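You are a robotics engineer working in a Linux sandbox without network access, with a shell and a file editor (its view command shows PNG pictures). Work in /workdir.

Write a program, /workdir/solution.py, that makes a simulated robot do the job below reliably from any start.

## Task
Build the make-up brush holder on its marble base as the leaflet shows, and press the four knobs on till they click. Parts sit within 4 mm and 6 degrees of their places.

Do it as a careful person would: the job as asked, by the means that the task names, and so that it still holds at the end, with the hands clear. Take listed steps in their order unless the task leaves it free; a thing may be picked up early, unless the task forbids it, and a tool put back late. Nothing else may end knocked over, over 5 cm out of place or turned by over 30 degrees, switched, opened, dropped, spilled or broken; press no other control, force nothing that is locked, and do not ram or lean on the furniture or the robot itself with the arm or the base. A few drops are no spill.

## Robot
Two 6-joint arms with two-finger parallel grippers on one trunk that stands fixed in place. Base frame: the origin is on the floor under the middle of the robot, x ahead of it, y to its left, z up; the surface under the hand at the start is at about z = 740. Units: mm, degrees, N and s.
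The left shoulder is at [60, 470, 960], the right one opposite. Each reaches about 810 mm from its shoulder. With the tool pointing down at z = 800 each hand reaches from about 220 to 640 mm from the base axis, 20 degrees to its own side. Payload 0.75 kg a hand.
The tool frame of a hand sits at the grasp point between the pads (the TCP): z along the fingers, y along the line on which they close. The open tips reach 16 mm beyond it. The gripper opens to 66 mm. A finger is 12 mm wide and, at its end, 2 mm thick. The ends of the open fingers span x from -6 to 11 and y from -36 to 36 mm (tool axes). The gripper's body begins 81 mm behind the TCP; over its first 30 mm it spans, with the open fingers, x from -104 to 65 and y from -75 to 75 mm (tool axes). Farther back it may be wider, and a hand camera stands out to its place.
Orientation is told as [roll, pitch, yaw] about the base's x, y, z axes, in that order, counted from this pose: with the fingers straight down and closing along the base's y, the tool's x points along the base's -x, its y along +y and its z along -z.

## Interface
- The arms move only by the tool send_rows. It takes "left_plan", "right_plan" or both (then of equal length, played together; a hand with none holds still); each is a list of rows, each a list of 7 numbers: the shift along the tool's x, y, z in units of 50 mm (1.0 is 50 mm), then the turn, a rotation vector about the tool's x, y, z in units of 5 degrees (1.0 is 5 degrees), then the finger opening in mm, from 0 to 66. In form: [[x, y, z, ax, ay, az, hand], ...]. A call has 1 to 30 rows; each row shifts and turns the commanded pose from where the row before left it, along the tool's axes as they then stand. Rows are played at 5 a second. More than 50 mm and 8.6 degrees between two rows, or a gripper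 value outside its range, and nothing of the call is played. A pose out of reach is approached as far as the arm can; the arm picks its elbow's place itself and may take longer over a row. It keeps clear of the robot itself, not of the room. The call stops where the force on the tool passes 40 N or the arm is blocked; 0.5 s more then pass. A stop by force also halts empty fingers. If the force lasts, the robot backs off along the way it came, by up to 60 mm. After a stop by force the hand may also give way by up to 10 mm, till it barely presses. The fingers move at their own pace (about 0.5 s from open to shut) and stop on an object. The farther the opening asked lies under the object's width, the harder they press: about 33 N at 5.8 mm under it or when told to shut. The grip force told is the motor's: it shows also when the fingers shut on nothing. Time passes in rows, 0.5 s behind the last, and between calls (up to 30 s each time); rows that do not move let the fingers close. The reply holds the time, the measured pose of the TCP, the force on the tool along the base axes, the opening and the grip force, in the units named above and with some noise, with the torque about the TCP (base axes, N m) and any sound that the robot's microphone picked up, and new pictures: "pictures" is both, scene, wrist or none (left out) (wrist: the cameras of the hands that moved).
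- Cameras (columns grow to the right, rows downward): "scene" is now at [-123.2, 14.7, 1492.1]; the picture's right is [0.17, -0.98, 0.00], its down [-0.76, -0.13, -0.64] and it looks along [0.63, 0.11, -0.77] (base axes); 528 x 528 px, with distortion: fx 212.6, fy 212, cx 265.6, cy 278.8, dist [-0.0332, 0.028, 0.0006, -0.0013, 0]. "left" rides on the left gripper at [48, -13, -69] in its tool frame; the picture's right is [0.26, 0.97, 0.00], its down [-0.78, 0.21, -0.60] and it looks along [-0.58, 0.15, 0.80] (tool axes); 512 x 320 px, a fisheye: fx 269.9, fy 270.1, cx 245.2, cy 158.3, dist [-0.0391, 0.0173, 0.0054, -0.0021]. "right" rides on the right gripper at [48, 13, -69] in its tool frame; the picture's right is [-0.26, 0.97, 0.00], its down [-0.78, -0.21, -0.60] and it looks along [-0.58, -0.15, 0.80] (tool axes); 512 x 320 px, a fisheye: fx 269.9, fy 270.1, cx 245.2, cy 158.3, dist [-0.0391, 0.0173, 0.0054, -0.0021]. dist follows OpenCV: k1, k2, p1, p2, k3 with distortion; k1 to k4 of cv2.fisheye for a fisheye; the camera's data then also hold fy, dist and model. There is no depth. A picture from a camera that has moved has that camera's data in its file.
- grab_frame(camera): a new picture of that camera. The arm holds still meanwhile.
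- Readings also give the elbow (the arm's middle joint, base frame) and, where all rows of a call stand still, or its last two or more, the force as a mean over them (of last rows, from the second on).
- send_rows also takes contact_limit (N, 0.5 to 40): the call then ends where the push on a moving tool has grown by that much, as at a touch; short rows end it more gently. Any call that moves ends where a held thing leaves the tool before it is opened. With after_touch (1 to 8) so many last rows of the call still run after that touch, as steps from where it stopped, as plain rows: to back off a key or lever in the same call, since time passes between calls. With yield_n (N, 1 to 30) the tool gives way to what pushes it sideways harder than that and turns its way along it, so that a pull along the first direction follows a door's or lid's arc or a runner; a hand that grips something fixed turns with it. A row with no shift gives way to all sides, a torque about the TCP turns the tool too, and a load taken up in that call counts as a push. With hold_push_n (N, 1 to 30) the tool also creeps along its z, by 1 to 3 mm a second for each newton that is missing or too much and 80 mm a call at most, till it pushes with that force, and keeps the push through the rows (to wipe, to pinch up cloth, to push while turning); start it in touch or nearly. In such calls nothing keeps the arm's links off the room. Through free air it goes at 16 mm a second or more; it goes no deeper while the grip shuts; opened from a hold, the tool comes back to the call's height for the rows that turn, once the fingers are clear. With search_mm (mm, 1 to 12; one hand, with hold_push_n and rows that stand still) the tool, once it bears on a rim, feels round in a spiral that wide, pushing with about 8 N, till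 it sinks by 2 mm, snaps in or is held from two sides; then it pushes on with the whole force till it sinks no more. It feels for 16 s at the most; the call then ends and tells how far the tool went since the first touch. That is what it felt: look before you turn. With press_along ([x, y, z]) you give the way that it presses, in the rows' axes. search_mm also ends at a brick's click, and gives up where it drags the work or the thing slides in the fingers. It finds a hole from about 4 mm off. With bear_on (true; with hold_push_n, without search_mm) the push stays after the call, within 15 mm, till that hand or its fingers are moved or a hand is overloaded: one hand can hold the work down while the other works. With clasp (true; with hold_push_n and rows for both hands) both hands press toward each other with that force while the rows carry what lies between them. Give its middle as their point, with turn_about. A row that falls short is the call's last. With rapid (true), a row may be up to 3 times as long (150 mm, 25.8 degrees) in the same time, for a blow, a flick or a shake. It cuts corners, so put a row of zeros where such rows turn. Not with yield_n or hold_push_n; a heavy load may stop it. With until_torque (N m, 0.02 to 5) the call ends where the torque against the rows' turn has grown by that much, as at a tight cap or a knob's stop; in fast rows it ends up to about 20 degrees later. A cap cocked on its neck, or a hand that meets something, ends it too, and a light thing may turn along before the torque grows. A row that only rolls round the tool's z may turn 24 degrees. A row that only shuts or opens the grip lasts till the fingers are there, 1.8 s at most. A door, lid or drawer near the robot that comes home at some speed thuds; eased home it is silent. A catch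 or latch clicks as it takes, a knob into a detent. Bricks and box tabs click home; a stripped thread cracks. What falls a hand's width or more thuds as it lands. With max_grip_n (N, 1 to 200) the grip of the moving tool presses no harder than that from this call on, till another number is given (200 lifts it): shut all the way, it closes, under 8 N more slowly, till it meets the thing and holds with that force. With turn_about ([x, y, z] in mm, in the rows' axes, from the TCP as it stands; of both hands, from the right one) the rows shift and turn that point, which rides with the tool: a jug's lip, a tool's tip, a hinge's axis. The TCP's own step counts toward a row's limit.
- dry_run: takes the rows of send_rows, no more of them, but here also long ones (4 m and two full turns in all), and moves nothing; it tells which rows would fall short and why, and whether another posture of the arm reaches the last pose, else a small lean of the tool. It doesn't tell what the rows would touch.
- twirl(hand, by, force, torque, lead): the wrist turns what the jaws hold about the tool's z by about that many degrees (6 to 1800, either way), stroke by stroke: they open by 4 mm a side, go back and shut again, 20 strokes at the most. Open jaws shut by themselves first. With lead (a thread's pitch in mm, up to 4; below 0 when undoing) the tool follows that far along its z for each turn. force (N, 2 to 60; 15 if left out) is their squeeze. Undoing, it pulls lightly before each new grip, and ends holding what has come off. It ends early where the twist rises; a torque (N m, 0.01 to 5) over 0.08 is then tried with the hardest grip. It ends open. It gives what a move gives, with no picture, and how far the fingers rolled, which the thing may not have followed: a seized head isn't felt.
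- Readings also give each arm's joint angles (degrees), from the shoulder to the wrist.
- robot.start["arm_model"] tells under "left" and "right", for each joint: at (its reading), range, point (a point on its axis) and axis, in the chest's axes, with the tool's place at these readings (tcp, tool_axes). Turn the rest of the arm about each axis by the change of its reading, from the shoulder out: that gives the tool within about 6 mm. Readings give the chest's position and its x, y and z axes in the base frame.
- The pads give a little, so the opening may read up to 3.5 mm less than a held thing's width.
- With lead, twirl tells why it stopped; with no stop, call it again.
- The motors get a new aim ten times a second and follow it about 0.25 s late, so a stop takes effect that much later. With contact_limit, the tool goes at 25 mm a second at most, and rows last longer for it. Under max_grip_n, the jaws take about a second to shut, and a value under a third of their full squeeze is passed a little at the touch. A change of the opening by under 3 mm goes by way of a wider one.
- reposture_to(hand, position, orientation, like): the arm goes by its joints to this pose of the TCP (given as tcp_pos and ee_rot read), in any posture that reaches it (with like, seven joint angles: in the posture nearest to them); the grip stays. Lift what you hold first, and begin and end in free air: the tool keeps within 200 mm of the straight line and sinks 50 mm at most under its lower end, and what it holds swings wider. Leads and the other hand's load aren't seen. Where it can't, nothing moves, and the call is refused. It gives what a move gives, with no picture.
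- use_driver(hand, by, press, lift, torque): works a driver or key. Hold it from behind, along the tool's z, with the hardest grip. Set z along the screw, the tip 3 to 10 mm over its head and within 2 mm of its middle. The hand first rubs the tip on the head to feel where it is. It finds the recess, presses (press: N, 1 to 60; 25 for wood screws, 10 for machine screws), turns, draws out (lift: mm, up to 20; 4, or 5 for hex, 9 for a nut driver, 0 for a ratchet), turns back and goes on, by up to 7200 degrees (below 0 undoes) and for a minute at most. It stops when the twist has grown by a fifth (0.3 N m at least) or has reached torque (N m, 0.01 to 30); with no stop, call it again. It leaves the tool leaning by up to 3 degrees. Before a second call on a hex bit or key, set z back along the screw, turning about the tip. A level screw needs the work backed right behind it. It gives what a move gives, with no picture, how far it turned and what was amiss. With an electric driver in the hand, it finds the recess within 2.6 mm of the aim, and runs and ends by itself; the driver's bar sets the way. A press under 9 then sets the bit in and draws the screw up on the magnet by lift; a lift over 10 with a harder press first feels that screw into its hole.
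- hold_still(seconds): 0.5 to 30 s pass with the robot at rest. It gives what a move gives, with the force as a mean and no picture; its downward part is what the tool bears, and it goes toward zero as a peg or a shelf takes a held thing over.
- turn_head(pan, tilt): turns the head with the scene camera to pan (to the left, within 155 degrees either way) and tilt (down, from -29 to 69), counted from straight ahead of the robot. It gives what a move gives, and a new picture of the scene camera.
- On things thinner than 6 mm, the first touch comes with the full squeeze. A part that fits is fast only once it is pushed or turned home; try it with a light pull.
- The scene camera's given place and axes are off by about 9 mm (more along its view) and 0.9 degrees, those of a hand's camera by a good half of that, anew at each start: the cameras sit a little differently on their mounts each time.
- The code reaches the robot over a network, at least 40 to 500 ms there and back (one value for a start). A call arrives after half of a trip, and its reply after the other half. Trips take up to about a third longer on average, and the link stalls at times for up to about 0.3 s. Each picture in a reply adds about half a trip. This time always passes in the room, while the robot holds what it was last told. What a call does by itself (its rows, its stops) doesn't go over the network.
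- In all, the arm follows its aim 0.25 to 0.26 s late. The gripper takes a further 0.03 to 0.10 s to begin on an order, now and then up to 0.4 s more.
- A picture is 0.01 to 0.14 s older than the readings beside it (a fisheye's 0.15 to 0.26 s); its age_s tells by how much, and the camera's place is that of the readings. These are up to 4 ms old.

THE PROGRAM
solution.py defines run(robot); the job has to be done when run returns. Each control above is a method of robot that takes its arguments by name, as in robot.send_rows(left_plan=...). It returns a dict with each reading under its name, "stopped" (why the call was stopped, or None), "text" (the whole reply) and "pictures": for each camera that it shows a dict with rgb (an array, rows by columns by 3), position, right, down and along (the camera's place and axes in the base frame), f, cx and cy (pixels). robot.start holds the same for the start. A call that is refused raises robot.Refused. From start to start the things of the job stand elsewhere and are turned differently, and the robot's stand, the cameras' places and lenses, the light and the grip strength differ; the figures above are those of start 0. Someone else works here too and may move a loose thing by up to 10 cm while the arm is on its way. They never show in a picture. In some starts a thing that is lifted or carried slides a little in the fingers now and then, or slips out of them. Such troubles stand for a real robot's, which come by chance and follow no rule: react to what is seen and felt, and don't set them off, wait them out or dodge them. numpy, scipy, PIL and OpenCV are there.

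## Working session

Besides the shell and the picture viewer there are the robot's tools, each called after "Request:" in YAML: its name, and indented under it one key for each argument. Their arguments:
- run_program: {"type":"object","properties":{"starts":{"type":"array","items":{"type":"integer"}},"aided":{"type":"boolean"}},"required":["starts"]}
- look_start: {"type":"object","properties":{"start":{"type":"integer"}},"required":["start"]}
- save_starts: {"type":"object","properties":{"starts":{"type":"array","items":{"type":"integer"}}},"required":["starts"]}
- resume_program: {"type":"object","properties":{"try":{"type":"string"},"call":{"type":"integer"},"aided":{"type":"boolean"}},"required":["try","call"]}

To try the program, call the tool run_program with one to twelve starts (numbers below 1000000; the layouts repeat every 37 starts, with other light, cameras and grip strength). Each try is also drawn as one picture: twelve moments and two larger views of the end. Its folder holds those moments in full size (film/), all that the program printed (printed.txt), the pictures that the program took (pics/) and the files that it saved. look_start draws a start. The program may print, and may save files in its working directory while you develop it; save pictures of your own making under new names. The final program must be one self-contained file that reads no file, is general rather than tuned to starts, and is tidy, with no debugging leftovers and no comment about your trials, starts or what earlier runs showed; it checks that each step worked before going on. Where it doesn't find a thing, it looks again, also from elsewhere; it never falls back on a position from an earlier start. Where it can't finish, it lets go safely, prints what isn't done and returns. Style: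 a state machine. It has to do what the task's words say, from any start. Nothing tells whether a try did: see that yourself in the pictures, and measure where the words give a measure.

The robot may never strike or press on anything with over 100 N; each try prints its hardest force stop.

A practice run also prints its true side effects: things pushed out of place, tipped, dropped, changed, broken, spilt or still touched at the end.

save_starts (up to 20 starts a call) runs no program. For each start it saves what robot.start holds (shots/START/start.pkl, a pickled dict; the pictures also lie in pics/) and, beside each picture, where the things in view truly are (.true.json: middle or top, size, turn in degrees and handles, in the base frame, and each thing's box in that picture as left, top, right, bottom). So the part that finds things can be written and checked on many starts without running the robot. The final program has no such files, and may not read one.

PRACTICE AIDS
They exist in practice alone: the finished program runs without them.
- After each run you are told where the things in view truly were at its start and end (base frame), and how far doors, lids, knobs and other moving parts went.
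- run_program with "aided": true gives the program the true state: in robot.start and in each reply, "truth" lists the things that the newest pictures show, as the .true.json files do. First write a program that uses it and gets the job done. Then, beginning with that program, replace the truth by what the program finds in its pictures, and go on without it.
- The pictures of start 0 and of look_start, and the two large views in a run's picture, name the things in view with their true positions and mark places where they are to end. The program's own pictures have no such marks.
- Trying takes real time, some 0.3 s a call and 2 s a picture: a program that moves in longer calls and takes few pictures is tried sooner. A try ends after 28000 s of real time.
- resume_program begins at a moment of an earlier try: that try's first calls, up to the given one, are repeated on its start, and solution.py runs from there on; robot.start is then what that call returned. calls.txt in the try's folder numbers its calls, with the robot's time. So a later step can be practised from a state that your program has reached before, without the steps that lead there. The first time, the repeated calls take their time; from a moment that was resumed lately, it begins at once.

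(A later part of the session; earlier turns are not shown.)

```bash
cd /workdir && cat src/ca_find.py src/d_hand.py src/e_plan.py
```

```text
# ---------------------------------------------------------------- finding things by their colours

TABLE_CELLS = np.dstack([*np.meshgrid(np.arange(150, 800, 8.0), np.arange(-600, 600, 8.0)), np.full((150, 82), TABLE_Z)])


def ramp(x, zero, one):
    return np.clip((x - zero) / (one - zero), 0, 1)


class Colours:
    """A picture's pixels sorted by colour, reckoned from the table's wood as that camera shows it."""

    def __init__(self, view, woods):
        self.view = view
        logs = np.log(cv2.GaussianBlur(view.image, (0, 0), 0.7) + 6)
        if view.camera not in woods:
            uv = view.pixels(TABLE_CELLS[20:-20, 20:-12])
            woods[view.camera] = np.median(sample(logs, uv)[sample(view.hidden, uv, True, 1) == 0], 0)
        red, light, blue = np.moveaxis(logs - woods[view.camera], -1, 0)
        red, blue = red - light, blue - light
        grey = ramp(abs(red + 0.18), 0.17, 0.09) * ramp(blue, 0.08, 0.17)
        maps = [ramp(blue, -0.12, -0.26), ramp(red, 0.0, 0.1) * ramp(blue, 0.08, 0.17), ramp(red, -0.26, -0.4), grey,
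                grey * ramp(light, -0.1, 0.2), ramp(np.hypot(red, blue), 0.12, 0.08) * ramp(light, -0.6, -0.4)]
        self.maps = np.dstack(maps) * (view.hidden == 0)[..., None]
        self.smooth = np.dstack([cv2.GaussianBlur(m, (0, 0), 1.3) for m in maps])

    def read(self, points, tints):
        """How much each point shows its colour, and whether it is in the picture."""
        u, v = np.moveaxis(np.round(self.view.pixels(points)).astype(int), -1, 0)
        rows, columns = self.view.hidden.shape
        inside = (u >= 0) & (u < columns) & (v >= 0) & (v < rows)
        u, v = u * inside, v * inside
        return self.smooth[v, u, tints], inside & (self.view.hidden[v, u] == 0)

    def score(self, dots, places):
        """From 0 to 1, how well the dots match at each place (x, y, yaw)."""
        xy = places[:, :1] + 1j * places[:, 1:2] + np.exp(1j * RAD * places[:, 2:]) * (dots[:, 0] + 1j * dots[:, 1])
        points = np.stack([xy.real, xy.imag, np.broadcast_to(dots[:, 2], xy.shape)], -1)
        values, seen = self.read(points, dots[:, 3].astype(int))
        weights = dots[:, 4]
        match = np.where(seen, values, np.where(weights > 0, 0.45, 0.25)) @ weights
        return match / weights[weights > 0].sum()

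    def shows(self, body):
        """False if the picture has another colour where the body should be."""
        dots = body.shape.dots[body.shape.dots[:, 4] > 0]
        points = apply(body.pose(), dots[:, :3])
        values, seen = self.read(points, dots[:, 3].astype(int))
        seen &= ~blocked(self.view.camera.place(), points, [b for b in self.view.bodies if b is not body])
        return seen.sum() < 2 or values[seen].mean() > 0.3

    def seeds(self, dots, count):
        """Random places that put one of the dots on a pixel of its colour."""
        rng, C, places = self.view.rng, self.view.camera.pose(), [np.zeros((0, 3))]
        marks = dots[dots[:, 4] > 0]
        for tint in np.unique(marks[:, 3]):
            pixels = np.argwhere(self.maps[..., int(tint)] > 0.5)[:, ::-1]
            if len(pixels):
                dot = rng.choice(marks[marks[:, 3] == tint], count)
                ray = rays(self.view.pic, rng.choice(pixels, count)) @ C[:3, :3].T
                hit = C[:3, 3] + ray * ((dot[:, 2] - C[2, 3]) / np.minimum(ray[:, 2], -0.01))[:, None]
                yaw = rng.uniform(-180, 180, count)
                xy = hit[:, 0] + 1j * hit[:, 1] - np.exp(1j * RAD * yaw) * (dot[:, 0] + 1j * dot[:, 1])
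                places.append(np.c_[xy.real, xy.imag, yaw])
        return np.concatenate(places)

    def spot(self, dots, allowed, least):
        """The distinct places (x, y, yaw) at which the dots match, best first."""
        places = self.seeds(dots, 16000)
        places = places[(abs(places[:, :2] - (520, 0)) < (380, 640)).all(1)]
        places = (places if allowed is None else places[allowed(places)])[:12000]
        places = distinct(places[np.argsort(-self.score(dots, places))][:1500], 12.0, 60)
        if not len(places):
            return places
        for width in (8.0, 6.0, 4.0, 3.0, 2.0, 1.0):
            tried = places[:, None] + self.view.rng.normal(0, width, (16, 3)) * (1, 1, 0.7) * (np.arange(16) > 0)[:, None]
            scores = self.score(dots, tried.reshape(-1, 3)).reshape(-1, 16)
            places, best = tried[np.arange(len(places)), scores.argmax(1)], scores.max(1)
        return distinct(places[np.argsort(-best)][:(best > least).sum()], 16.0, 12)

    def knobs(self, shape):
        """The places (x, y) of small pale things with no pale thing beside them."""
        return self.spot(shape.dots + (0, 0, TABLE_Z + 3, 0, 0), None, 0.88)[:, :2]

    def table(self):
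        """Points of bare table."""
        values, seen = self.read(TABLE_CELLS, WOOD)
        bare = cv2.morphologyEx((seen & (values > 0.7)).astype(np.uint8), cv2.MORPH_OPEN, np.ones((5, 5), np.uint8))
        return TABLE_CELLS[bare > 0][:, :2]


def distinct(places, apart, most):
    kept = []
    while len(places) and len(kept) < most:
        kept.append(places[0])
        places = places[np.linalg.norm(places[:, :2] - places[0, :2], axis=1) > apart]
    return np.reshape(kept, (-1, 3))


def locate(colours, body, members, height=0.0, allowed=None):
    """Finds a thing that stands on the table by its colours, then by the edges of it and of what it holds."""
    view, belief = colours.view, body.belief
    pieces = [(body.shape.dots, np.eye(4))] + [(member.shape.dots, member.local) for member in members]
    dots = np.concatenate([np.c_[apply(raised(TABLE_Z + height) @ T, d[:, :3]), d[:, 3:]] for d, T in pieces])
    edged = [piece for piece in (body, *members) if len(piece.shape.rows)]
    before, saved = (body.parent, body.placed, view.bodies), belief.save()
    view.bodies = list({*view.bodies, body, *members})
    for x, y, yaw in colours.spot(dots, allowed, 0.6)[:4]:
        body.put(None, frame((x, y, TABLE_Z + height), yaw=yaw), [4, 4, 0.4, 0.15, 0.15, 2.5])
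        if view.fit(edged, need=0.42, least=0.25 * body_share(edged)):
            return True
        belief.restore(saved)
    body.parent, body.placed, view.bodies = before
    return False


def body_share(bodies):
    """The weight of edges that a clear view of the bodies would give."""
    return sum(0.4 * body.shape.rows[:, 18].sum() for body in bodies)


# ---------------------------------------------------------------- the arms

class Trouble(Exception):
    """A step did not work."""


def between(A, B, step, angle):
    """Evenly spaced poses from A (left out) to B."""
    v = gap(A, B)
    count = int(max(1, np.ceil(norm(v[:3]) / step), np.ceil(norm(v[3:]) / angle)))
    return [nudged(A, v * k / count) for k in range(1, count + 1)]


class Hand:
    """One arm: its estimated true pose, and moves that allow for its sag and friction."""

    MOUNTS = {"left": frame([48, -13, -69], turn([-31.14, -23.97, 72.46])),
              "right": frame([48, 13, -69], turn([-25.67, -33.36, 100.8]))}
    MOUNT_SIGMAS = [2.7, 2.7, 7.0, 0.3, 0.35, 0.3]
    PLAY = [0.45, 0.45, 0.5, 0.12, 0.12, 0.08]
    STIFFNESS = np.array([50, 265, 227, 10, 37, 10]) * RAD

    def __init__(self, rig, side):
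        self.rig, self.side, self.sign = rig, side, 1 if side == "left" else -1
        shoulder = np.array(rig.robot.start["chest position"]) + (60, 470 * self.sign, 0)
        self.chain = Chain(rig.belief, shoulder)
        self.tool, self.camera = Body(rig.belief, "tool"), Body(rig.belief, "camera")
        self.tool.put(self.chain, np.eye(4), self.PLAY)
        self.camera.put(self.tool, self.MOUNTS[side], self.MOUNT_SIGMAS)
        self.reading = self.aim = read_pose(rig.robot.start, side)
        self.opening, self.load, self.fell_short, self.calibrated = 66.0, None, False, False
        self.read(rig.robot.start)

    def read(self, reply):
        reading = read_pose(reply, self.side)
        moved = gap(self.reading, reading)
        self.tool.fade(np.exp(-norm(moved[:3]) / 150 - norm(moved[3:]) / 30 - 0.002), self.PLAY)
        self.reading, self.chain.q = reading, self.chain.solve(reading)
        self.width, self.force = reply[self.side + "_width"], np.array(reply[self.side + "_ft_force"])

    def pose(self):
        return self.tool.pose()

    def angles(self, T):
        """What the joints read when the tool truly stands at T."""
        q = self.chain.solve(T @ inverse(self.tool.local))
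        return q - self.chain.error(q)

    def aim_for(self, q, step, push):
        """The command that brings the joints, by the given step, to q and pushes there with a force."""
        loads = self.chain.loads(q)
        sag = np.array([0, 0.15 * loads[0], 0.1 * loads[1], 0, 0, 0])
        friction = np.array([0.08, 0.11 * abs(loads[0]), 0.45, 0.12, 0.15, 0.18])
        torque = push @ self.chain.jacobian(q, self.chain.forward(q)[:3, 3])[:3] / RAD / 1000
        strain = torque / self.STIFFNESS
        return self.chain.forward(q - sag + np.tanh((step + strain) / 0.08) * friction + strain)

    def rows_to(self, aim):
        rows = []
        for T in between(self.aim, aim, 45.0, 8.0):
            v = gap(self.aim, T).reshape(2, 3) @ self.aim[:3, :3]
            rows.append([*(v[0] / 50).tolist(), *(v[1] / 5).tolist(), float(self.opening)])
            self.aim = T
        return rows

    def send(self, rows, **options):
        for first in range(0, len(rows), 30):
            plan = {self.side + "_plan": rows[first:first + 30]}
            reply = self.rig.call("send_rows", pictures="none", **plan, **options)
            if reply["stopped"]:
                self.aim = self.reading
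                raise Trouble(f"the {self.side} arm was stopped: {reply['stopped']}")
            self.fell_short |= "out of reach" in reply["text"]
            if self.load and not self.holds(self.load.kind):
                raise Trouble(f"the {self.load.name} slipped")

    def holds(self, kind):
        return abs(self.width - kind.width) < (1.2 if kind.width < 5 else 2.5)

    def rows_for(self, angles, push):
        rows, last = [], self.chain.q
        for q, force in zip(angles, np.broadcast_to(push, (len(angles), 3))):
            rows += self.rows_to(self.aim_for(q, q - last, force))
            last = q
        return rows

    def can_play(self, angles):
        """Asks the robot whether the way is clear of its own body."""
        aim = self.aim
        rows = self.rows_for(angles[::-1][::1 + len(angles) // 14][::-1], np.zeros(3))
        self.aim = aim
        return "every row is in reach" in self.rig.robot.dry_run(**{self.side + "_plan": rows[:30]})["text"]

    def play(self, angles, push=(0, 0, 0), free=True):
        """Takes the joints through the given readings, one a row; in free air it learns from the miss."""
        self.fell_short = False
        self.send(self.rows_for(angles, push))
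        miss = self.chain.q - angles[-1]
        if self.fell_short:
            self.aim = self.aim_for(self.chain.q, np.zeros(6), np.zeros(3))
        elif free:
            gain = np.clip(abs(miss).max() / 1.5, 0.35, 0.9)
            self.aim = self.chain.forward(self.chain.solve(self.aim) + gain * miss)

    def glide(self, *poses, step=15.0, **options):
        """Moves in straight lines through true poses."""
        path = [self.pose()]
        for T in poses:
            path += between(path[-1], T, step, step / 3)
        self.play([self.angles(T) for T in path[1:]], **options)

    def settle(self, goal, tip=(0, 0, 0), slack=(0.7, 1.5), tries=6):
        """Corrects until a point of the tool is at its place, sideways and in height."""
        for _ in range(tries):
            miss = apply(goal, tip) - apply(self.pose(), tip)
            if norm(miss[:2]) < slack[0] and abs(miss[2]) < slack[1] and norm(gap(self.pose(), goal)[3:]) < 0.7:
                return
            self.glide(goal)

    def grip(self, opening, rows=2):
        self.opening = opening
        self.send([[0.0] * 6 + [float(opening)]] * rows)

    def jump(self, T):
        """Goes to a pose in free air by the robot's own planner, which also fixes the command."""
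        angles = Rotation.from_matrix(T[:3, :3] @ DOWN).as_euler("xyz", degrees=True)
        self.rig.call("reposture_to", hand=self.side, position=T[:3, 3].tolist(), orientation=angles.tolist())
        self.aim = T


class Rig:
    """The robot with its cameras, and the things that it knows of."""

    def __init__(self, robot):
        self.robot, self.belief, self.things, self.sounds, self.woods = robot, Belief(), [], "", {}
        self.left, self.right = self.hands = Hand(self, "left"), Hand(self, "right")
        self.add("deck", DECK).put(None, np.eye(4), np.zeros(6))

    def call(self, name, **arguments):
        reply = getattr(self.robot, name)(**arguments)
        for hand in self.hands:
            hand.read(reply)
        self.sounds += f" {reply.get('heard') or ''}"
        return reply

    def other(self, hand):
        return self.right if hand is self.left else self.left

    def add(self, name, shape):
        self.things.append(Body(self.belief, name, shape))
        return self.things[-1]

    def obstacles(self, *but):
        return [thing for thing in self.things if thing.found() and thing not in but]

    def hulls(self, viewer=None, fingers=True):
        hulls = []
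        for hand in self.hands:
            own = hand is viewer
            pieces = list(BODY_HULLS[:3] if own else BODY_HULLS)
            pieces += finger_hulls(hand.width) if fingers or not own else []
            hulls += [apply(hand.pose(), piece) for piece in pieces]
        return hulls

    def pictures(self, *hands):
        plans = {hand.side + "_plan": [[0.0] * 6 + [float(hand.opening)]] for hand in hands}
        pictures = self.call("send_rows", pictures="wrist", **plans)["pictures"]
        return [pictures[hand.side] for hand in hands]

    def look(self, *hands):
        """The views from the hands' cameras, taken at rest."""
        return [View(pic, hand.camera, self.obstacles(), self.hulls(hand)) for hand, pic in zip(hands, self.pictures(*hands))]

    def calibrate(self, hand):
        """Finds how the camera sits on its mount from the outline of the open fingers."""
        pic, = self.pictures(hand)
        hand.tool.shape = fingers_shape(hand.width)
        hand.calibrated = View(pic, hand.camera, [], self.hulls(hand, fingers=False)).fit([hand.tool], need=0.6)


# ---------------------------------------------------------------- finding room for the arms

def cloud_of(hulls, spacing):
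    """Points spread over the edges and diagonals of convex pieces."""
    points = [np.linspace(a, b, int(norm(b - a) / spacing) + 2)
              for hull in map(np.array, hulls) for k, a in enumerate(hull) for b in hull[:k]]
    points = np.concatenate(points)
    return points[np.unique(np.round(points / (0.7 * spacing)), axis=0, return_index=True)[1]]


def corners_of(low, high):
    return np.array([(x, y, z) for x in (low[0], high[0]) for y in (low[1], high[1]) for z in (low[2], high[2])])


BODY_CLOUD = cloud_of(BODY_HULLS, 22.0)
FINGER_CLOUD = np.r_[cloud_of(FINGER_HULLS[:1], 7.0), cloud_of(FINGER_HULLS[1:], 16.0)]


def hand_cloud(width):
    finger = FINGER_CLOUD + (0, width / 2, 0)
    return np.r_[finger, finger * (1, -1, 1), BODY_CLOUD]


def clearance(points, things, enough=40.0):
    """The least distance from the points to the things."""
    least, low, high = enough, points.min(0) - enough, points.max(0) + enough
    for thing in things:
        T, boxes = thing.pose(), np.array(thing.shape.boxes, float)
        span = apply(T, corners_of(boxes[:, 0].min(0), boxes[:, 1].max(0)))
        near = points[((points > span.min(0) - least) & (points < span.max(0) + least)).all(1)]
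        if len(near):
            P = apply(inverse(T), near)
            outside = np.maximum(boxes[:, None, 0] - P, P - boxes[:, None, 1])
            depth = np.minimum(outside.max(-1), 0)
            least = min(least, (np.linalg.norm(np.maximum(outside, 0), axis=-1) + depth).min())
    return least


def arm_spheres(hand, T):
    """Centres and radii of balls that hold the forearm and the hand."""
    _, joints, _ = hand.chain.walk(hand.chain.solve(T))
    on_hand = np.array([(0, 0, -160, 42), (0, 0, -110, 45), (0, -50, -95, 36), (0, 50, -95, 36), (-72, 0, -108, 48),
                        (45, 0, -78, 38), (0, -30, -50, 38), (0, 30, -50, 38), (0, -22, -5, 26), (0, 22, -5, 26)])
    forearm = np.c_[np.linspace(joints[2], joints[3], 7), np.full(7, 50.0)]
    return np.r_[forearm, np.c_[apply(T, on_hand[:, :3]), on_hand[:, 3]]]


def arm_gap(first, second):
    apart = np.linalg.norm(first[:, None, :3] - second[None, :, :3], axis=-1)
    return (apart - first[:, None, 3] - second[None, :, 3]).min()


def ease(hand, T):
    """How many degrees the arm has to spare at this pose; below 0 it is out of reach."""
    q = hand.angles(T)
    return min((q - hand.chain.LOWEST).min(), (hand.chain.HIGHEST - q).min())


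def room(hand, T, width, things, load=None):
    """The clearance that the hand, and its load, have at this pose."""
    points = hand_cloud(width)
    if load is not None:
        points = np.r_[points, apply(load.local, load.shape.cloud())]
    points = apply(T, points)
    return min(clearance(points, things), points[:, 2].min() - TABLE_Z + 4)


def route(hand, goal):
    """Joint readings that lead to a true pose, over or round what is in the way; None if there are none."""
    rig, chain = hand.rig, hand.chain
    other, things = rig.other(hand), rig.obstacles(hand.load)
    spheres = arm_spheres(other, other.pose())
    start, end = chain.q, hand.angles(goal)
    distance = gap(hand.pose(), goal)
    count = int(max(2, norm(distance[:3]) / 22, abs(end - start).max() / 6))

    def margin(q):
        T = chain.forward(q + chain.error(q))
        return min(room(hand, T, hand.width, things, hand.load), arm_gap(arm_spheres(hand, T), spheres))

    ends = margin(start), margin(end)
    for rise, pull in ((0, 0), (40, 0), (40, 50), (90, 0), (90, 50), (90, 110), (150, 60), (150, 130), (220, 160)):
        steps = count + int(norm([rise, pull]) / 14)
        path = []
        for t in np.linspace(0, 1, steps + 1)[1:]:
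            T = chain.forward(start + (3 - 2 * t) * t * t * (end - start))
            inward = unit((chain.shoulder - T[:3, 3]) * (1, 1, 0))
            q = chain.solve(shifted(T, min(1, 4 * t, 4 - 4 * t) * (rise * UP + pull * inward)))
            wanted = min(22.0, ends[0] - 1 + 60 * t, ends[1] - 1 + 60 * (1 - t))
            if q[2] < min(chain.LOWEST[2], start[2], end[2]) - 1 or q[4] < 8 or margin(q) < wanted:
                break
            path.append(q)
        if len(path) == steps and hand.can_play(path):
            return path
    return None


def travel(hand, goal):
    """Takes the hand through free air to a true pose; the other arm gives way if it has to."""
    path, other = route(hand, goal), hand.rig.other(hand)
    if not path and other.load is None and norm(other.pose()[:2, 3] - other.chain.shoulder[:2]) > 300:
        rest(other)
        path = route(hand, goal)
    if not path:
        raise Trouble(f"no free way for the {hand.side} arm")
    hand.play(path)


def sight_pose(hand, target, heading, tilt, distance, off_axis=42.0):
    """The tool's pose from which its camera sees the target between the open fingers."""
    R, eye = hand_axes(heading, tilt), hand.camera.local[:3, 3]
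    line = unit(np.array([-np.sin(off_axis * RAD), -eye[1] / 110, np.cos(off_axis * RAD)]))
    return frame(target - R @ (eye + distance * line), R)


def lookouts(hand, points, distance, pitch, avoid=(), merit=None):
    """Poses from which the hand's camera sees the points, clear of the other arm's poses; best first."""
    rig, target = hand.rig, np.mean(points, 0)
    other, things = rig.other(hand), rig.obstacles(hand.load)
    taken = [arm_spheres(other, T) for T in (other.pose(), *avoid)]
    outward, options = bearing(target - hand.chain.shoulder), []
    for swing in range(-105, 106, 15):
        for steeper in (-10, 0, 10, 20, 32):
            for farther in (0, 30, 70, 120, 200):
                view = 90 - pitch - steeper
                off_axis = min(42.0, max(view + 5, 25))
                T = sight_pose(hand, target, outward + swing, view - off_axis, distance + farther, off_axis)
                eye = (T @ hand.camera.local)[:3, 3]
                score = -abs(steeper) / 20 - farther / 50 - abs(swing) / 200 + (merit(eye) if merit else 0)
                options.append((norm(gap(hand.pose(), T)[:3]) / 400 - score, len(options), T, eye))
    heapq.heapify(options)
    while options:
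        cost, index, T, eye = heapq.heappop(options)
        if eye is None:
            if min(arm_gap(arm_spheres(hand, T), spheres) for spheres in taken) > 25:
                if room(hand, T, 66.0, things, hand.load) > 25:
                    yield T
        elif ease(hand, T) > 3:
            heapq.heappush(options, (cost + 4 * blocked(eye, points, things).mean(), index, T, None))


def go_look(hand, points, distance, pitch, avoid=(), merit=None):
    """Takes the hand, wide open, to where it sees the points."""
    for T in itertools.islice(lookouts(hand, np.reshape(points, (-1, 3)), distance, pitch, avoid, merit), 0, 12, 2):
        if norm(gap(hand.pose(), T)[:3]) < 8 and norm(gap(hand.pose(), T)[3:]) < 3:
            return
        path = route(hand, T)
        if path:
            hand.opening = 66.0
            hand.play(path)
            return
    raise Trouble(f"no place from which the {hand.side} hand can look")


def rest_pose(hand):
    return frame(hand.chain.shoulder + (240, -130 * hand.sign, 60), hand_axes(-15 * hand.sign))


def rest(hand):
    """Draws the hand back to its own side."""
    travel(hand, rest_pose(hand))


def backed(T, distance):
    return T @ raised(-distance)


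def let_go(hand, distance=45.0):
    """Takes the strain off the arm, opens the fingers a little and draws them back."""
    hand.load = None
    hand.glide(hand.pose(), free=False)
    hand.grip(min(66.0, max(hand.opening, hand.width + 12)))
    hand.glide(backed(hand.pose(), distance), step=7, free=False)
```

```bash
cd /workdir && cat src/f_parts.py src/g_fit.py
```

```text
# ---------------------------------------------------------------- the parts and how they are held

QUARTERS = (0, 90, 180, 270)
TILTS = (0, 15, 25, 32, 39, 46)
POST_TOP = POST_BODY - SOCKET_DEPTH
PIN_LENGTH = POST_HEIGHT - POST_BODY


class Kind:
    """A sort of part.

    width is what the fingers read on it, entry the length of its way into the seat and slack how
    high it may stand there. Grasps are pairs of a cost and the tool's pose in the part's frame.
    """

    def __init__(self, name, shape, width, entry, slack, grasps):
        self.name, self.shape, self.width, self.entry, self.slack = name, shape, width, entry, slack
        self.opening = 22.0 if width < 5 else 32.0
        self.grasps = sorted(grasps, key=lambda option: option[0])


class Part(Body):
    def __init__(self, rig, kind):
        super().__init__(rig.belief, kind.name, kind.shape)
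        self.kind, self.seat, self.home = kind, None, None
        rig.things.append(self)

    def stow(self, holder, local, sigmas):
        self.home = holder, local, sigmas
        self.put(*self.home)


def pinch(point, heading, tilt, pad=(4, 0, 16)):
    """The tool's pose with a point of its pads, by default the tip, at the given point."""
    return frame(point, hand_axes(heading, tilt)) @ frame(-np.array(pad))


def plate_grasps(height, offset):
    return [(0.2 * abs(tilt), frame(yaw=yaw) @ pinch((-offset, 0, height - 19), 0, tilt))
            for yaw in (0, 180) for tilt in (0, -12, 12, -24, 24)]


POST_GRASPS = [(0.15 * tilt + 0.05 * (z - 70), pinch((0, 0, z), yaw, tilt, (3, 0, 7)))
               for yaw in QUARTERS for tilt in TILTS for z in (70, 82)]
FRAME_GRASPS = [(0.15 * tilt, frame(yaw=yaw) @ pinch((0, 45.5 * side, -3), 0, tilt, (5, 0, 16)))
                for yaw in QUARTERS for side in (-1, 1) for tilt in TILTS]
KNOB_GRASPS = [(0.15 * tilt, pinch((0, 0, 3.5 + tilt / 30), yaw, tilt, (3, 0, 15)))
               for yaw in range(0, 360, 20) for tilt in TILTS]
BASE_GRASPS = [(0.3 * tilt, frame(yaw=yaw) @ pinch((56.1, y, -6), heading, tilt))
               for yaw in QUARTERS for y in (-PITCH, PITCH) for heading in (-90, 90) for tilt in (0, 12, 24)]

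BASE = Kind("marble base", base_shape(), 7.4, 0, 0, BASE_GRASPS)
WHITE = Kind("white divider", plate_shape(DIVIDER_SIZE, OFF_WHITE, GREY, (40, 80)), 2.0, 4, 2.3, plate_grasps(80, 19))
TEAL = Kind("teal divider", plate_shape(DIVIDER_SIZE, OFF_TEAL, GREEN, (0, 40)), 2.0, 80, 2.3, plate_grasps(80, 19))
POST = Kind("post", post_shape(), 15.2, SOCKET_DEPTH, 4.0, POST_GRASPS)
PANE = Kind("pink pane", plate_shape(PANE_SIZE, OFF_PINK, PINK), 2.0, 100, 4.0, plate_grasps(83, 18))
FRAME = Kind("top frame", frame_shape(), 16.4, PIN_LENGTH, 3.5, FRAME_GRASPS)
KNOB = Kind("knob", knob_shape(), 16.6, 10, 3.5, KNOB_GRASPS)


def plan_move(hand, part, seats):
    """The best score, grasp and number of a seat (a world pose) for taking the part to one of the seats."""
    kind, things, best = part.kind, hand.rig.obstacles(part), (-np.inf, None, None)
    for cost, grasp in kind.grasps:
        G = part.pose() @ grasp
        spare = min(ease(hand, G), ease(hand, shifted(G, 60 * UP)) + 5, 18)
        if spare < 0 or 6 + 0.6 * spare - cost < best[0]:
            continue
        free = min(6, *(room(hand, backed(G, back), kind.opening, things) for back in (0, 25, 50)))
        for index, seat in enumerate(seats):
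            X = seat @ grasp
            both = min(spare, ease(hand, X), ease(hand, shifted(X, (kind.entry + 12) * UP)) + 3)
            score = 0.6 * both - cost - abs(hand.angles(X)[5]) / 60
            if both > 0 and score + free > best[0]:
                least = min(free, room(hand, X, kind.width + 10, things))
                if least > -0.5 and score + least > best[0]:
                    best = score + least, grasp, index
    return best


def sight(hand, part, doubt):
    """Checks with the hand's camera that the part is still there, and finds just where."""
    view, = hand.rig.look(hand)
    level = np.array([1, 1, 0.3, 0.5, 0.5, 0.6]) if part.kind is not KNOB else np.array([1, 1, 0.3, 0, 0, 0])
    if not confirm([view], part, [doubt * level, 4 * level]) or not Colours(view, hand.rig.woods).shows(part):
        raise Trouble(f"the {part.name} is not where it was")


def reach_for(hand, part, grasp, opening, near):
    """Brings the open fingers round the part, with a look from afar and one from near."""
    hand.opening = opening + 14
    travel(hand, backed(part.pose() @ grasp, 60))
    sight(hand, part, 1.0)
    hand.opening = opening
    hand.glide(backed(part.pose() @ grasp, near))
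    sight(hand, part, 0.3)
    hand.settle(backed(part.pose() @ grasp, near), slack=(near / 15, 2.5))
    hand.glide(part.pose() @ grasp, step=near / 4)


def close_on(hand, part):
    hand.grip(0, 3)
    if not hand.holds(part.kind):
        raise Trouble(f"the fingers missed the {part.name}")
    hand.load = part


def pick(hand, part, grasp):
    """Takes the part and lifts it clear."""
    reach_for(hand, part, grasp, part.kind.opening, 28)
    hand.settle(part.pose() @ grasp, slack=(1.2, 1.5), tries=2)
    close_on(hand, part)
    offset = twist_of(inverse(hand.pose()) @ part.pose() @ grasp) * (1, 0, 1, 0, part.kind is not KNOB, 0)
    part.put(hand.tool, twist(offset) @ inverse(grasp), np.zeros(6))
    part.loosen([0.8, 0.25, 0.8, 0.6, 1.5, 0.6], about=hand.pose())
    start = hand.pose()
    hand.play([hand.angles(shifted(start, z * UP)) for z in (3, 7, 12, 18, 26, 36, 45)], free=False)


def set_down(hand, T):
    """Stands the load at a pose and leaves it there."""
    part = hand.load
    travel(hand, shifted(T, 25 * UP) @ inverse(part.local))
    hand.settle(shifted(T, 25 * UP) @ inverse(part.local))
    hand.glide(shifted(T, -2.5 * UP) @ inverse(part.local), step=4, free=False)
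    part.put(None, shifted(part.pose(), (T[2, 3] - part.place()[2]) * UP), [2, 2, 0.5, 0.1, 0.1, 1])
    let_go(hand)


# ---------------------------------------------------------------- seating a part

BASE_DOUBTS = [(k, k, 0, 0, 0, k) for k in (0.3, 2.5, 7.0)]
LEAN_DOUBTS = [(0.1, 0.1, 0.1, 0.5, 0.5, 0.2), (0.3, 0.3, 0.5, 2.0, 2.0, 0.6)]
SEAT_DOUBTS = {WHITE: [(0.2, 0.2, 0.1, k, 0.1, 0.2) for k in (1.0, 6.0)],
               FRAME: [(k, k, 0.3 * k, 0.2 * k, 0.2 * k, 0.4 * k) for k in (0.5, 2.5)],
               KNOB: [(k, k, k, 0, 0, 0) for k in (0.6, 2.0)]}


def confirm_seated(views, part):
    return confirm(views, part, SEAT_DOUBTS.get(part.kind, LEAN_DOUBTS))


def corner_pose(corner, tilt, inset, height):
    """A part tilted so that the given corner is lowest, and drawn back from that corner's walls."""
    sign = np.sign(corner[:2])
    return frame((*(-sign * inset), height)) @ about(corner, (-sign[1] * tilt[1], sign[0] * tilt[0], 0))


def stray(attempt):
    """After the first attempts, each aims a little beside the place where the seat was seen."""
    return (attempt > 1) * 1.3 * np.array([np.cos(2.4 * attempt), np.sin(2.4 * attempt), 0])


class Fitter:
    """Brings the part in a hand into its seat. Poses are those of the part, in the seat's frame."""

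    def __init__(self, hand, base, seat, mates, sights):
        self.hand, self.base, self.seat, self.mates, self.sights = hand, base, seat, mates, sights
        self.rig, self.part, self.kind, self.watcher = hand.rig, hand.load, hand.load.kind, hand.rig.other(hand)
        self.attempts = 0

    def world(self):
        return self.base.pose() @ self.seat

    def tool(self, X):
        return self.world() @ X @ inverse(self.part.local)

    def pose(self, body=None):
        return inverse(self.world()) @ (body or self.part).pose()

    def height(self, point=(0, 0, 0)):
        return apply(self.pose(), point)[2]

    def over(self, mate, height):
        """The place on the seat's floor under a point of a mate's axis."""
        return apply(self.pose(mate), (0, 0, height)) * (1, 1, 0)

    def held_end(self):
        return np.sign(inverse(self.part.local)[0, 3])

    def engaged(self):
        return norm(self.pose()[:2, 3]) < 14 and self.height() < self.kind.entry + 20

    def seated(self):
        X, boxes = self.pose(), np.array(self.part.shape.boxes)
        foot = apply(X, corners_of(boxes[:, 0].min(0), boxes[:, 1].max(0) * (1, 1, 0)))
        return foot[:, 2].max() < self.kind.slack and norm(X[:2, 3]) < 4 and lean_of(X) < 6

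    def watch(self, shun=None):
        """Sets the other hand to see the seat from the side that this hand's camera cannot judge."""
        poses = [self.tool(raised(self.kind.entry + 12)), self.tool(np.eye(4))]

        def merit(eye):
            across = abs(unit((eye - self.world()[:3, 3])[:2]) @ unit(poses[1][:2, 1]))
            return 1.5 * min(across, 0.8) - (0 if shun is None else 4 * (norm(eye - shun) < 70))

        go_look(self.watcher, apply(self.world(), self.sights), 160, 38, poses, merit)

    def look(self, slide=0.3):
        """Finds the base, the part in the fingers and its mates with both hands' cameras."""
        views = self.rig.look(self.watcher, self.hand)
        if not confirm(views, self.base, BASE_DOUBTS):
            raise Trouble("the base is not where it was")
        slides = [(k, 0.1, k, 0.2, k + 0.2, 0.2) for k in (slide, 3.0, 8.0)]
        if confirm(views, self.part, slides, self.hand.pose()) is False:
            raise Trouble(f"the {self.part.name} does not show in the fingers")
        for mate in self.mates:
            if confirm_seated(views, mate) is False and self.kind in (TEAL, PANE):
                raise Trouble(f"the {mate.name} does not show in its seat")

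    def hover(self, X, point=(0, 0, 0), slack=0.8):
        self.hand.glide(self.tool(X), step=8)
        self.hand.settle(self.tool(X), apply(self.part.local, point), (slack, 1.2), tries=4)

    def press(self, *poses, step=1.5, force=0.0):
        self.hand.glide(*map(self.tool, poses), step=step, push=-force * UP, free=False)

    def trace(self, poses):
        """Goes through the poses, one a row."""
        self.hand.play([self.hand.angles(self.tool(X)) for X in poses], free=False)

    def lift(self, height):
        self.press(raised(height - self.height()) @ self.pose(), step=4)

    def find_slot(self, slot, corner, tilt, inset, attempt):
        """Sets a plate's low corner into a slot: straight, or rolled and slid across it. True if it sank."""
        roll, across = (8, 1.2) if attempt % 2 else (0, 0)
        corner = np.array([corner, 1.5 * (-1) ** (attempt // 2), 0])

        def pose(aside, height):
            return frame(stray(attempt) * (0, 1, 0)) @ slot @ corner_pose(corner, (tilt, roll), np.array([inset, aside]), height)

        self.hover(pose(across, 2.5), corner, 0.9 if roll else 0.5)
        self.press(pose(across, -2.5 if roll else -4.5))
        if roll:
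            self.press(pose(-1.5, -4.5), step=0.8)
        return self.height(corner) < slot[2, 3] - 1.8


def seat_white(f, attempt):
    """One end goes into the groove and slides home; then the other end comes down."""
    end = np.array([38.5 * f.held_end(), 0, 0])
    if f.height() < GROOVE_DEPTH + 2:
        f.lift(GROOVE_DEPTH + 6)
    if f.find_slot(raised(GROOVE_DEPTH), end[0], 4, 3, attempt):
        f.press(corner_pose(end, (4, 0), -1.5, 0), corner_pose(end, (0, 0), -1.5, -1.5), step=1.2)
        f.press(raised(-3))


def seat_teal(f, attempt):
    """Through the white divider's slot, along until the slots meet, and down into the groove."""
    white, = f.mates
    way = np.array([1 if f.over(white, 80)[0] > 0 else -1, 0, 0])
    if f.height() > 77:
        if f.height() < 82:
            f.lift(85)
        aside = f.over(white, 40) * (1, 0, 0) + f.over(white, 80) * (0, 1, 0) - 3 * way
        if not f.find_slot(frame(aside + 80 * UP), 0, 0, 0, attempt):
            return
        f.press(frame(aside + 72 * UP))
        f.press(frame(aside + 43 * UP), step=4)
        f.look()
    if f.height() > 37.5:
        start = f.over(white, 40) - 2 * way
        f.press(frame(start + 42 * UP))
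        for leg in range(5):
            f.trace([frame(start + way * (3 * leg + k / 4) + (0, (0, 1, 0, -1)[k % 4], max(35.5, 42 - k - 12 * leg)))
                     for k in range(1, 13)])
            if f.height() < 38:
                break
        else:
            return
        f.press(raised(35), step=1.2)
        f.press(raised(9), step=3)
    end = np.array([38.5 * f.held_end(), 0, 0])
    for swing in (0, 1.5, 2.5):
        def pose(inset, height, tilt, k):
            return frame(yaw=swing * np.sin(0.75 * k)) @ corner_pose(end, (tilt, 0), inset, height)

        f.press(pose(1.2, GROOVE_DEPTH + 1, 2, 0))
        steps = np.linspace(0, 1, 18 if swing else 6)[1:]
        f.trace([pose(1.2, 4 - 5 * t, 2, 17 * t) for t in steps] + [pose(-1.2, -1 - t, 2 - 2 * t, 17 * t) for t in steps])
        f.press(raised(-3))
        if f.seated():
            return


def seat_post(f, attempt):
    """The lowest corner goes in first and slides into the socket's corner; then the post is stood up."""
    wrist = unit(apply(inverse(f.world()), backed(f.hand.pose(), Chain.HAND)[:3, 3])[:2])
    things = f.rig.obstacles(f.part)

    def merit(corner):
        T = f.tool(corner_pose(corner, (6, 6), 0, SOCKET_DEPTH))
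        return corner[:2] @ wrist + 2 * min(ease(f.hand, T), 8) + 3 * min(room(f.hand, T, f.hand.width, things), 4)

    corner = sorted(square(POST_HALF, 0, (POST_HALF,)), key=merit, reverse=True)[attempt % 3 == 2]

    def pose(inset, height, tilt=6):
        return frame(stray(attempt)) @ corner_pose(corner, (tilt, tilt), inset, SOCKET_DEPTH + height)

    if f.height() < SOCKET_DEPTH + 2:
        f.lift(SOCKET_DEPTH + 5)
    f.hover(pose(3.2, 3), corner, 1.0)
    f.press(pose(3.2, -3))
    f.press(pose(-2.2, -4.5), step=1)
    f.press(pose(-1.2, -7, 4))
    if f.height(corner) < SOCKET_DEPTH - 2.5:
        f.press(raised(3), raised(-2.5), step=2)


def seat_pane(f, attempt):
    """One corner goes into a post's groove, then the other; then the pane slides down."""
    end = np.array([39.5 * f.held_end(), 0, 0])

    def tops():
        return sorted((f.over(post, POST_BODY) for post in f.mates), key=lambda top: top[0])

    def mouth():
        first, second = tops()
        return frame((first + second) / 2 + POST_TOP * UP, yaw=bearing(second - first))

    def pose(inset, height, tilt, yaw=0.0):
        return mouth() @ about(end, (0, 0, yaw)) @ corner_pose(end, (tilt, 0), inset, height)

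    if f.height() < POST_TOP + 3:
        f.lift(POST_TOP + 6)
    if f.height() > POST_TOP + 12:
        f.hover(pose(0.3, 21, 0), end, 1.0)
        f.hover(pose(0.7, 3, 3), end, 1.0)
        f.look()
    if not f.find_slot(mouth(), end[0], 3, 0.7, 2 * attempt if attempt < 2 else attempt):
        return
    for yaw in (0, 0.7, -0.7):
        f.press(pose(-0.6, -4, 3, yaw), pose(-0.6, -6.5, 0, yaw), step=1)
        if f.height() < POST_TOP - 3:
            break
        f.press(pose(0, -4, 4.5))
    else:
        return
    f.press(raised(62), step=3)
    f.look()
    if norm(np.subtract(*tops())) > 2 * PITCH + 2.6:
        return
    for height in (44, 26, 10, -3):
        f.press(raised(height), step=4.5)
        if f.height() > max(height, 0) + 5:
            return


def slip_over(f, pins, attempt):
    """Lowers a part with holes onto pins whose middle is given by a function. True if it went on."""
    entry = f.kind.entry
    if f.height() < entry + 2:
        f.lift(entry + 4)
    if not attempt:
        f.hover(frame(pins() + (entry + 3) * UP), slack=1.2)
        f.look()
    middle = pins() + stray(attempt)
    f.hover(frame(middle + (entry + 3) * UP), slack=0.7)
    f.press(frame(middle + (entry - 7) * UP))
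    if f.height() > entry - 4:
        f.trace([frame(middle + (k / 9 * np.cos(k), k / 9 * np.sin(k), entry - 7)) for k in range(19)])
    if f.height() > entry - 4:
        return False
    f.press(frame(pins() - 3 * UP), step=2)
    return True


def seat_frame(f, attempt):
    slip_over(f, lambda: np.mean([f.over(post, POST_HEIGHT) for post in f.mates], 0), attempt)


def clicked(rig):
    return rig.sounds.rfind("snap") > rig.sounds.rfind("pop")


def seat_knob(f, attempt):
    """The knob goes over the pin that stands out of the frame, and is pressed till it clicks."""
    def pin():
        holes = apply(f.pose(f.mates[0]), square(PITCH, 0, (PITCH,))) * (1, 1, 0)
        return min(holes, key=norm)

    if clicked(f.rig) or slip_over(f, pin, attempt):
        for force in (3, 6, 10, 15):
            if clicked(f.rig):
                return
            f.press(frame(pin() - 3 * UP), force=force)


ROUTINES = {WHITE: seat_white, TEAL: seat_teal, POST: seat_post, PANE: seat_pane, FRAME: seat_frame, KNOB: seat_knob}
```

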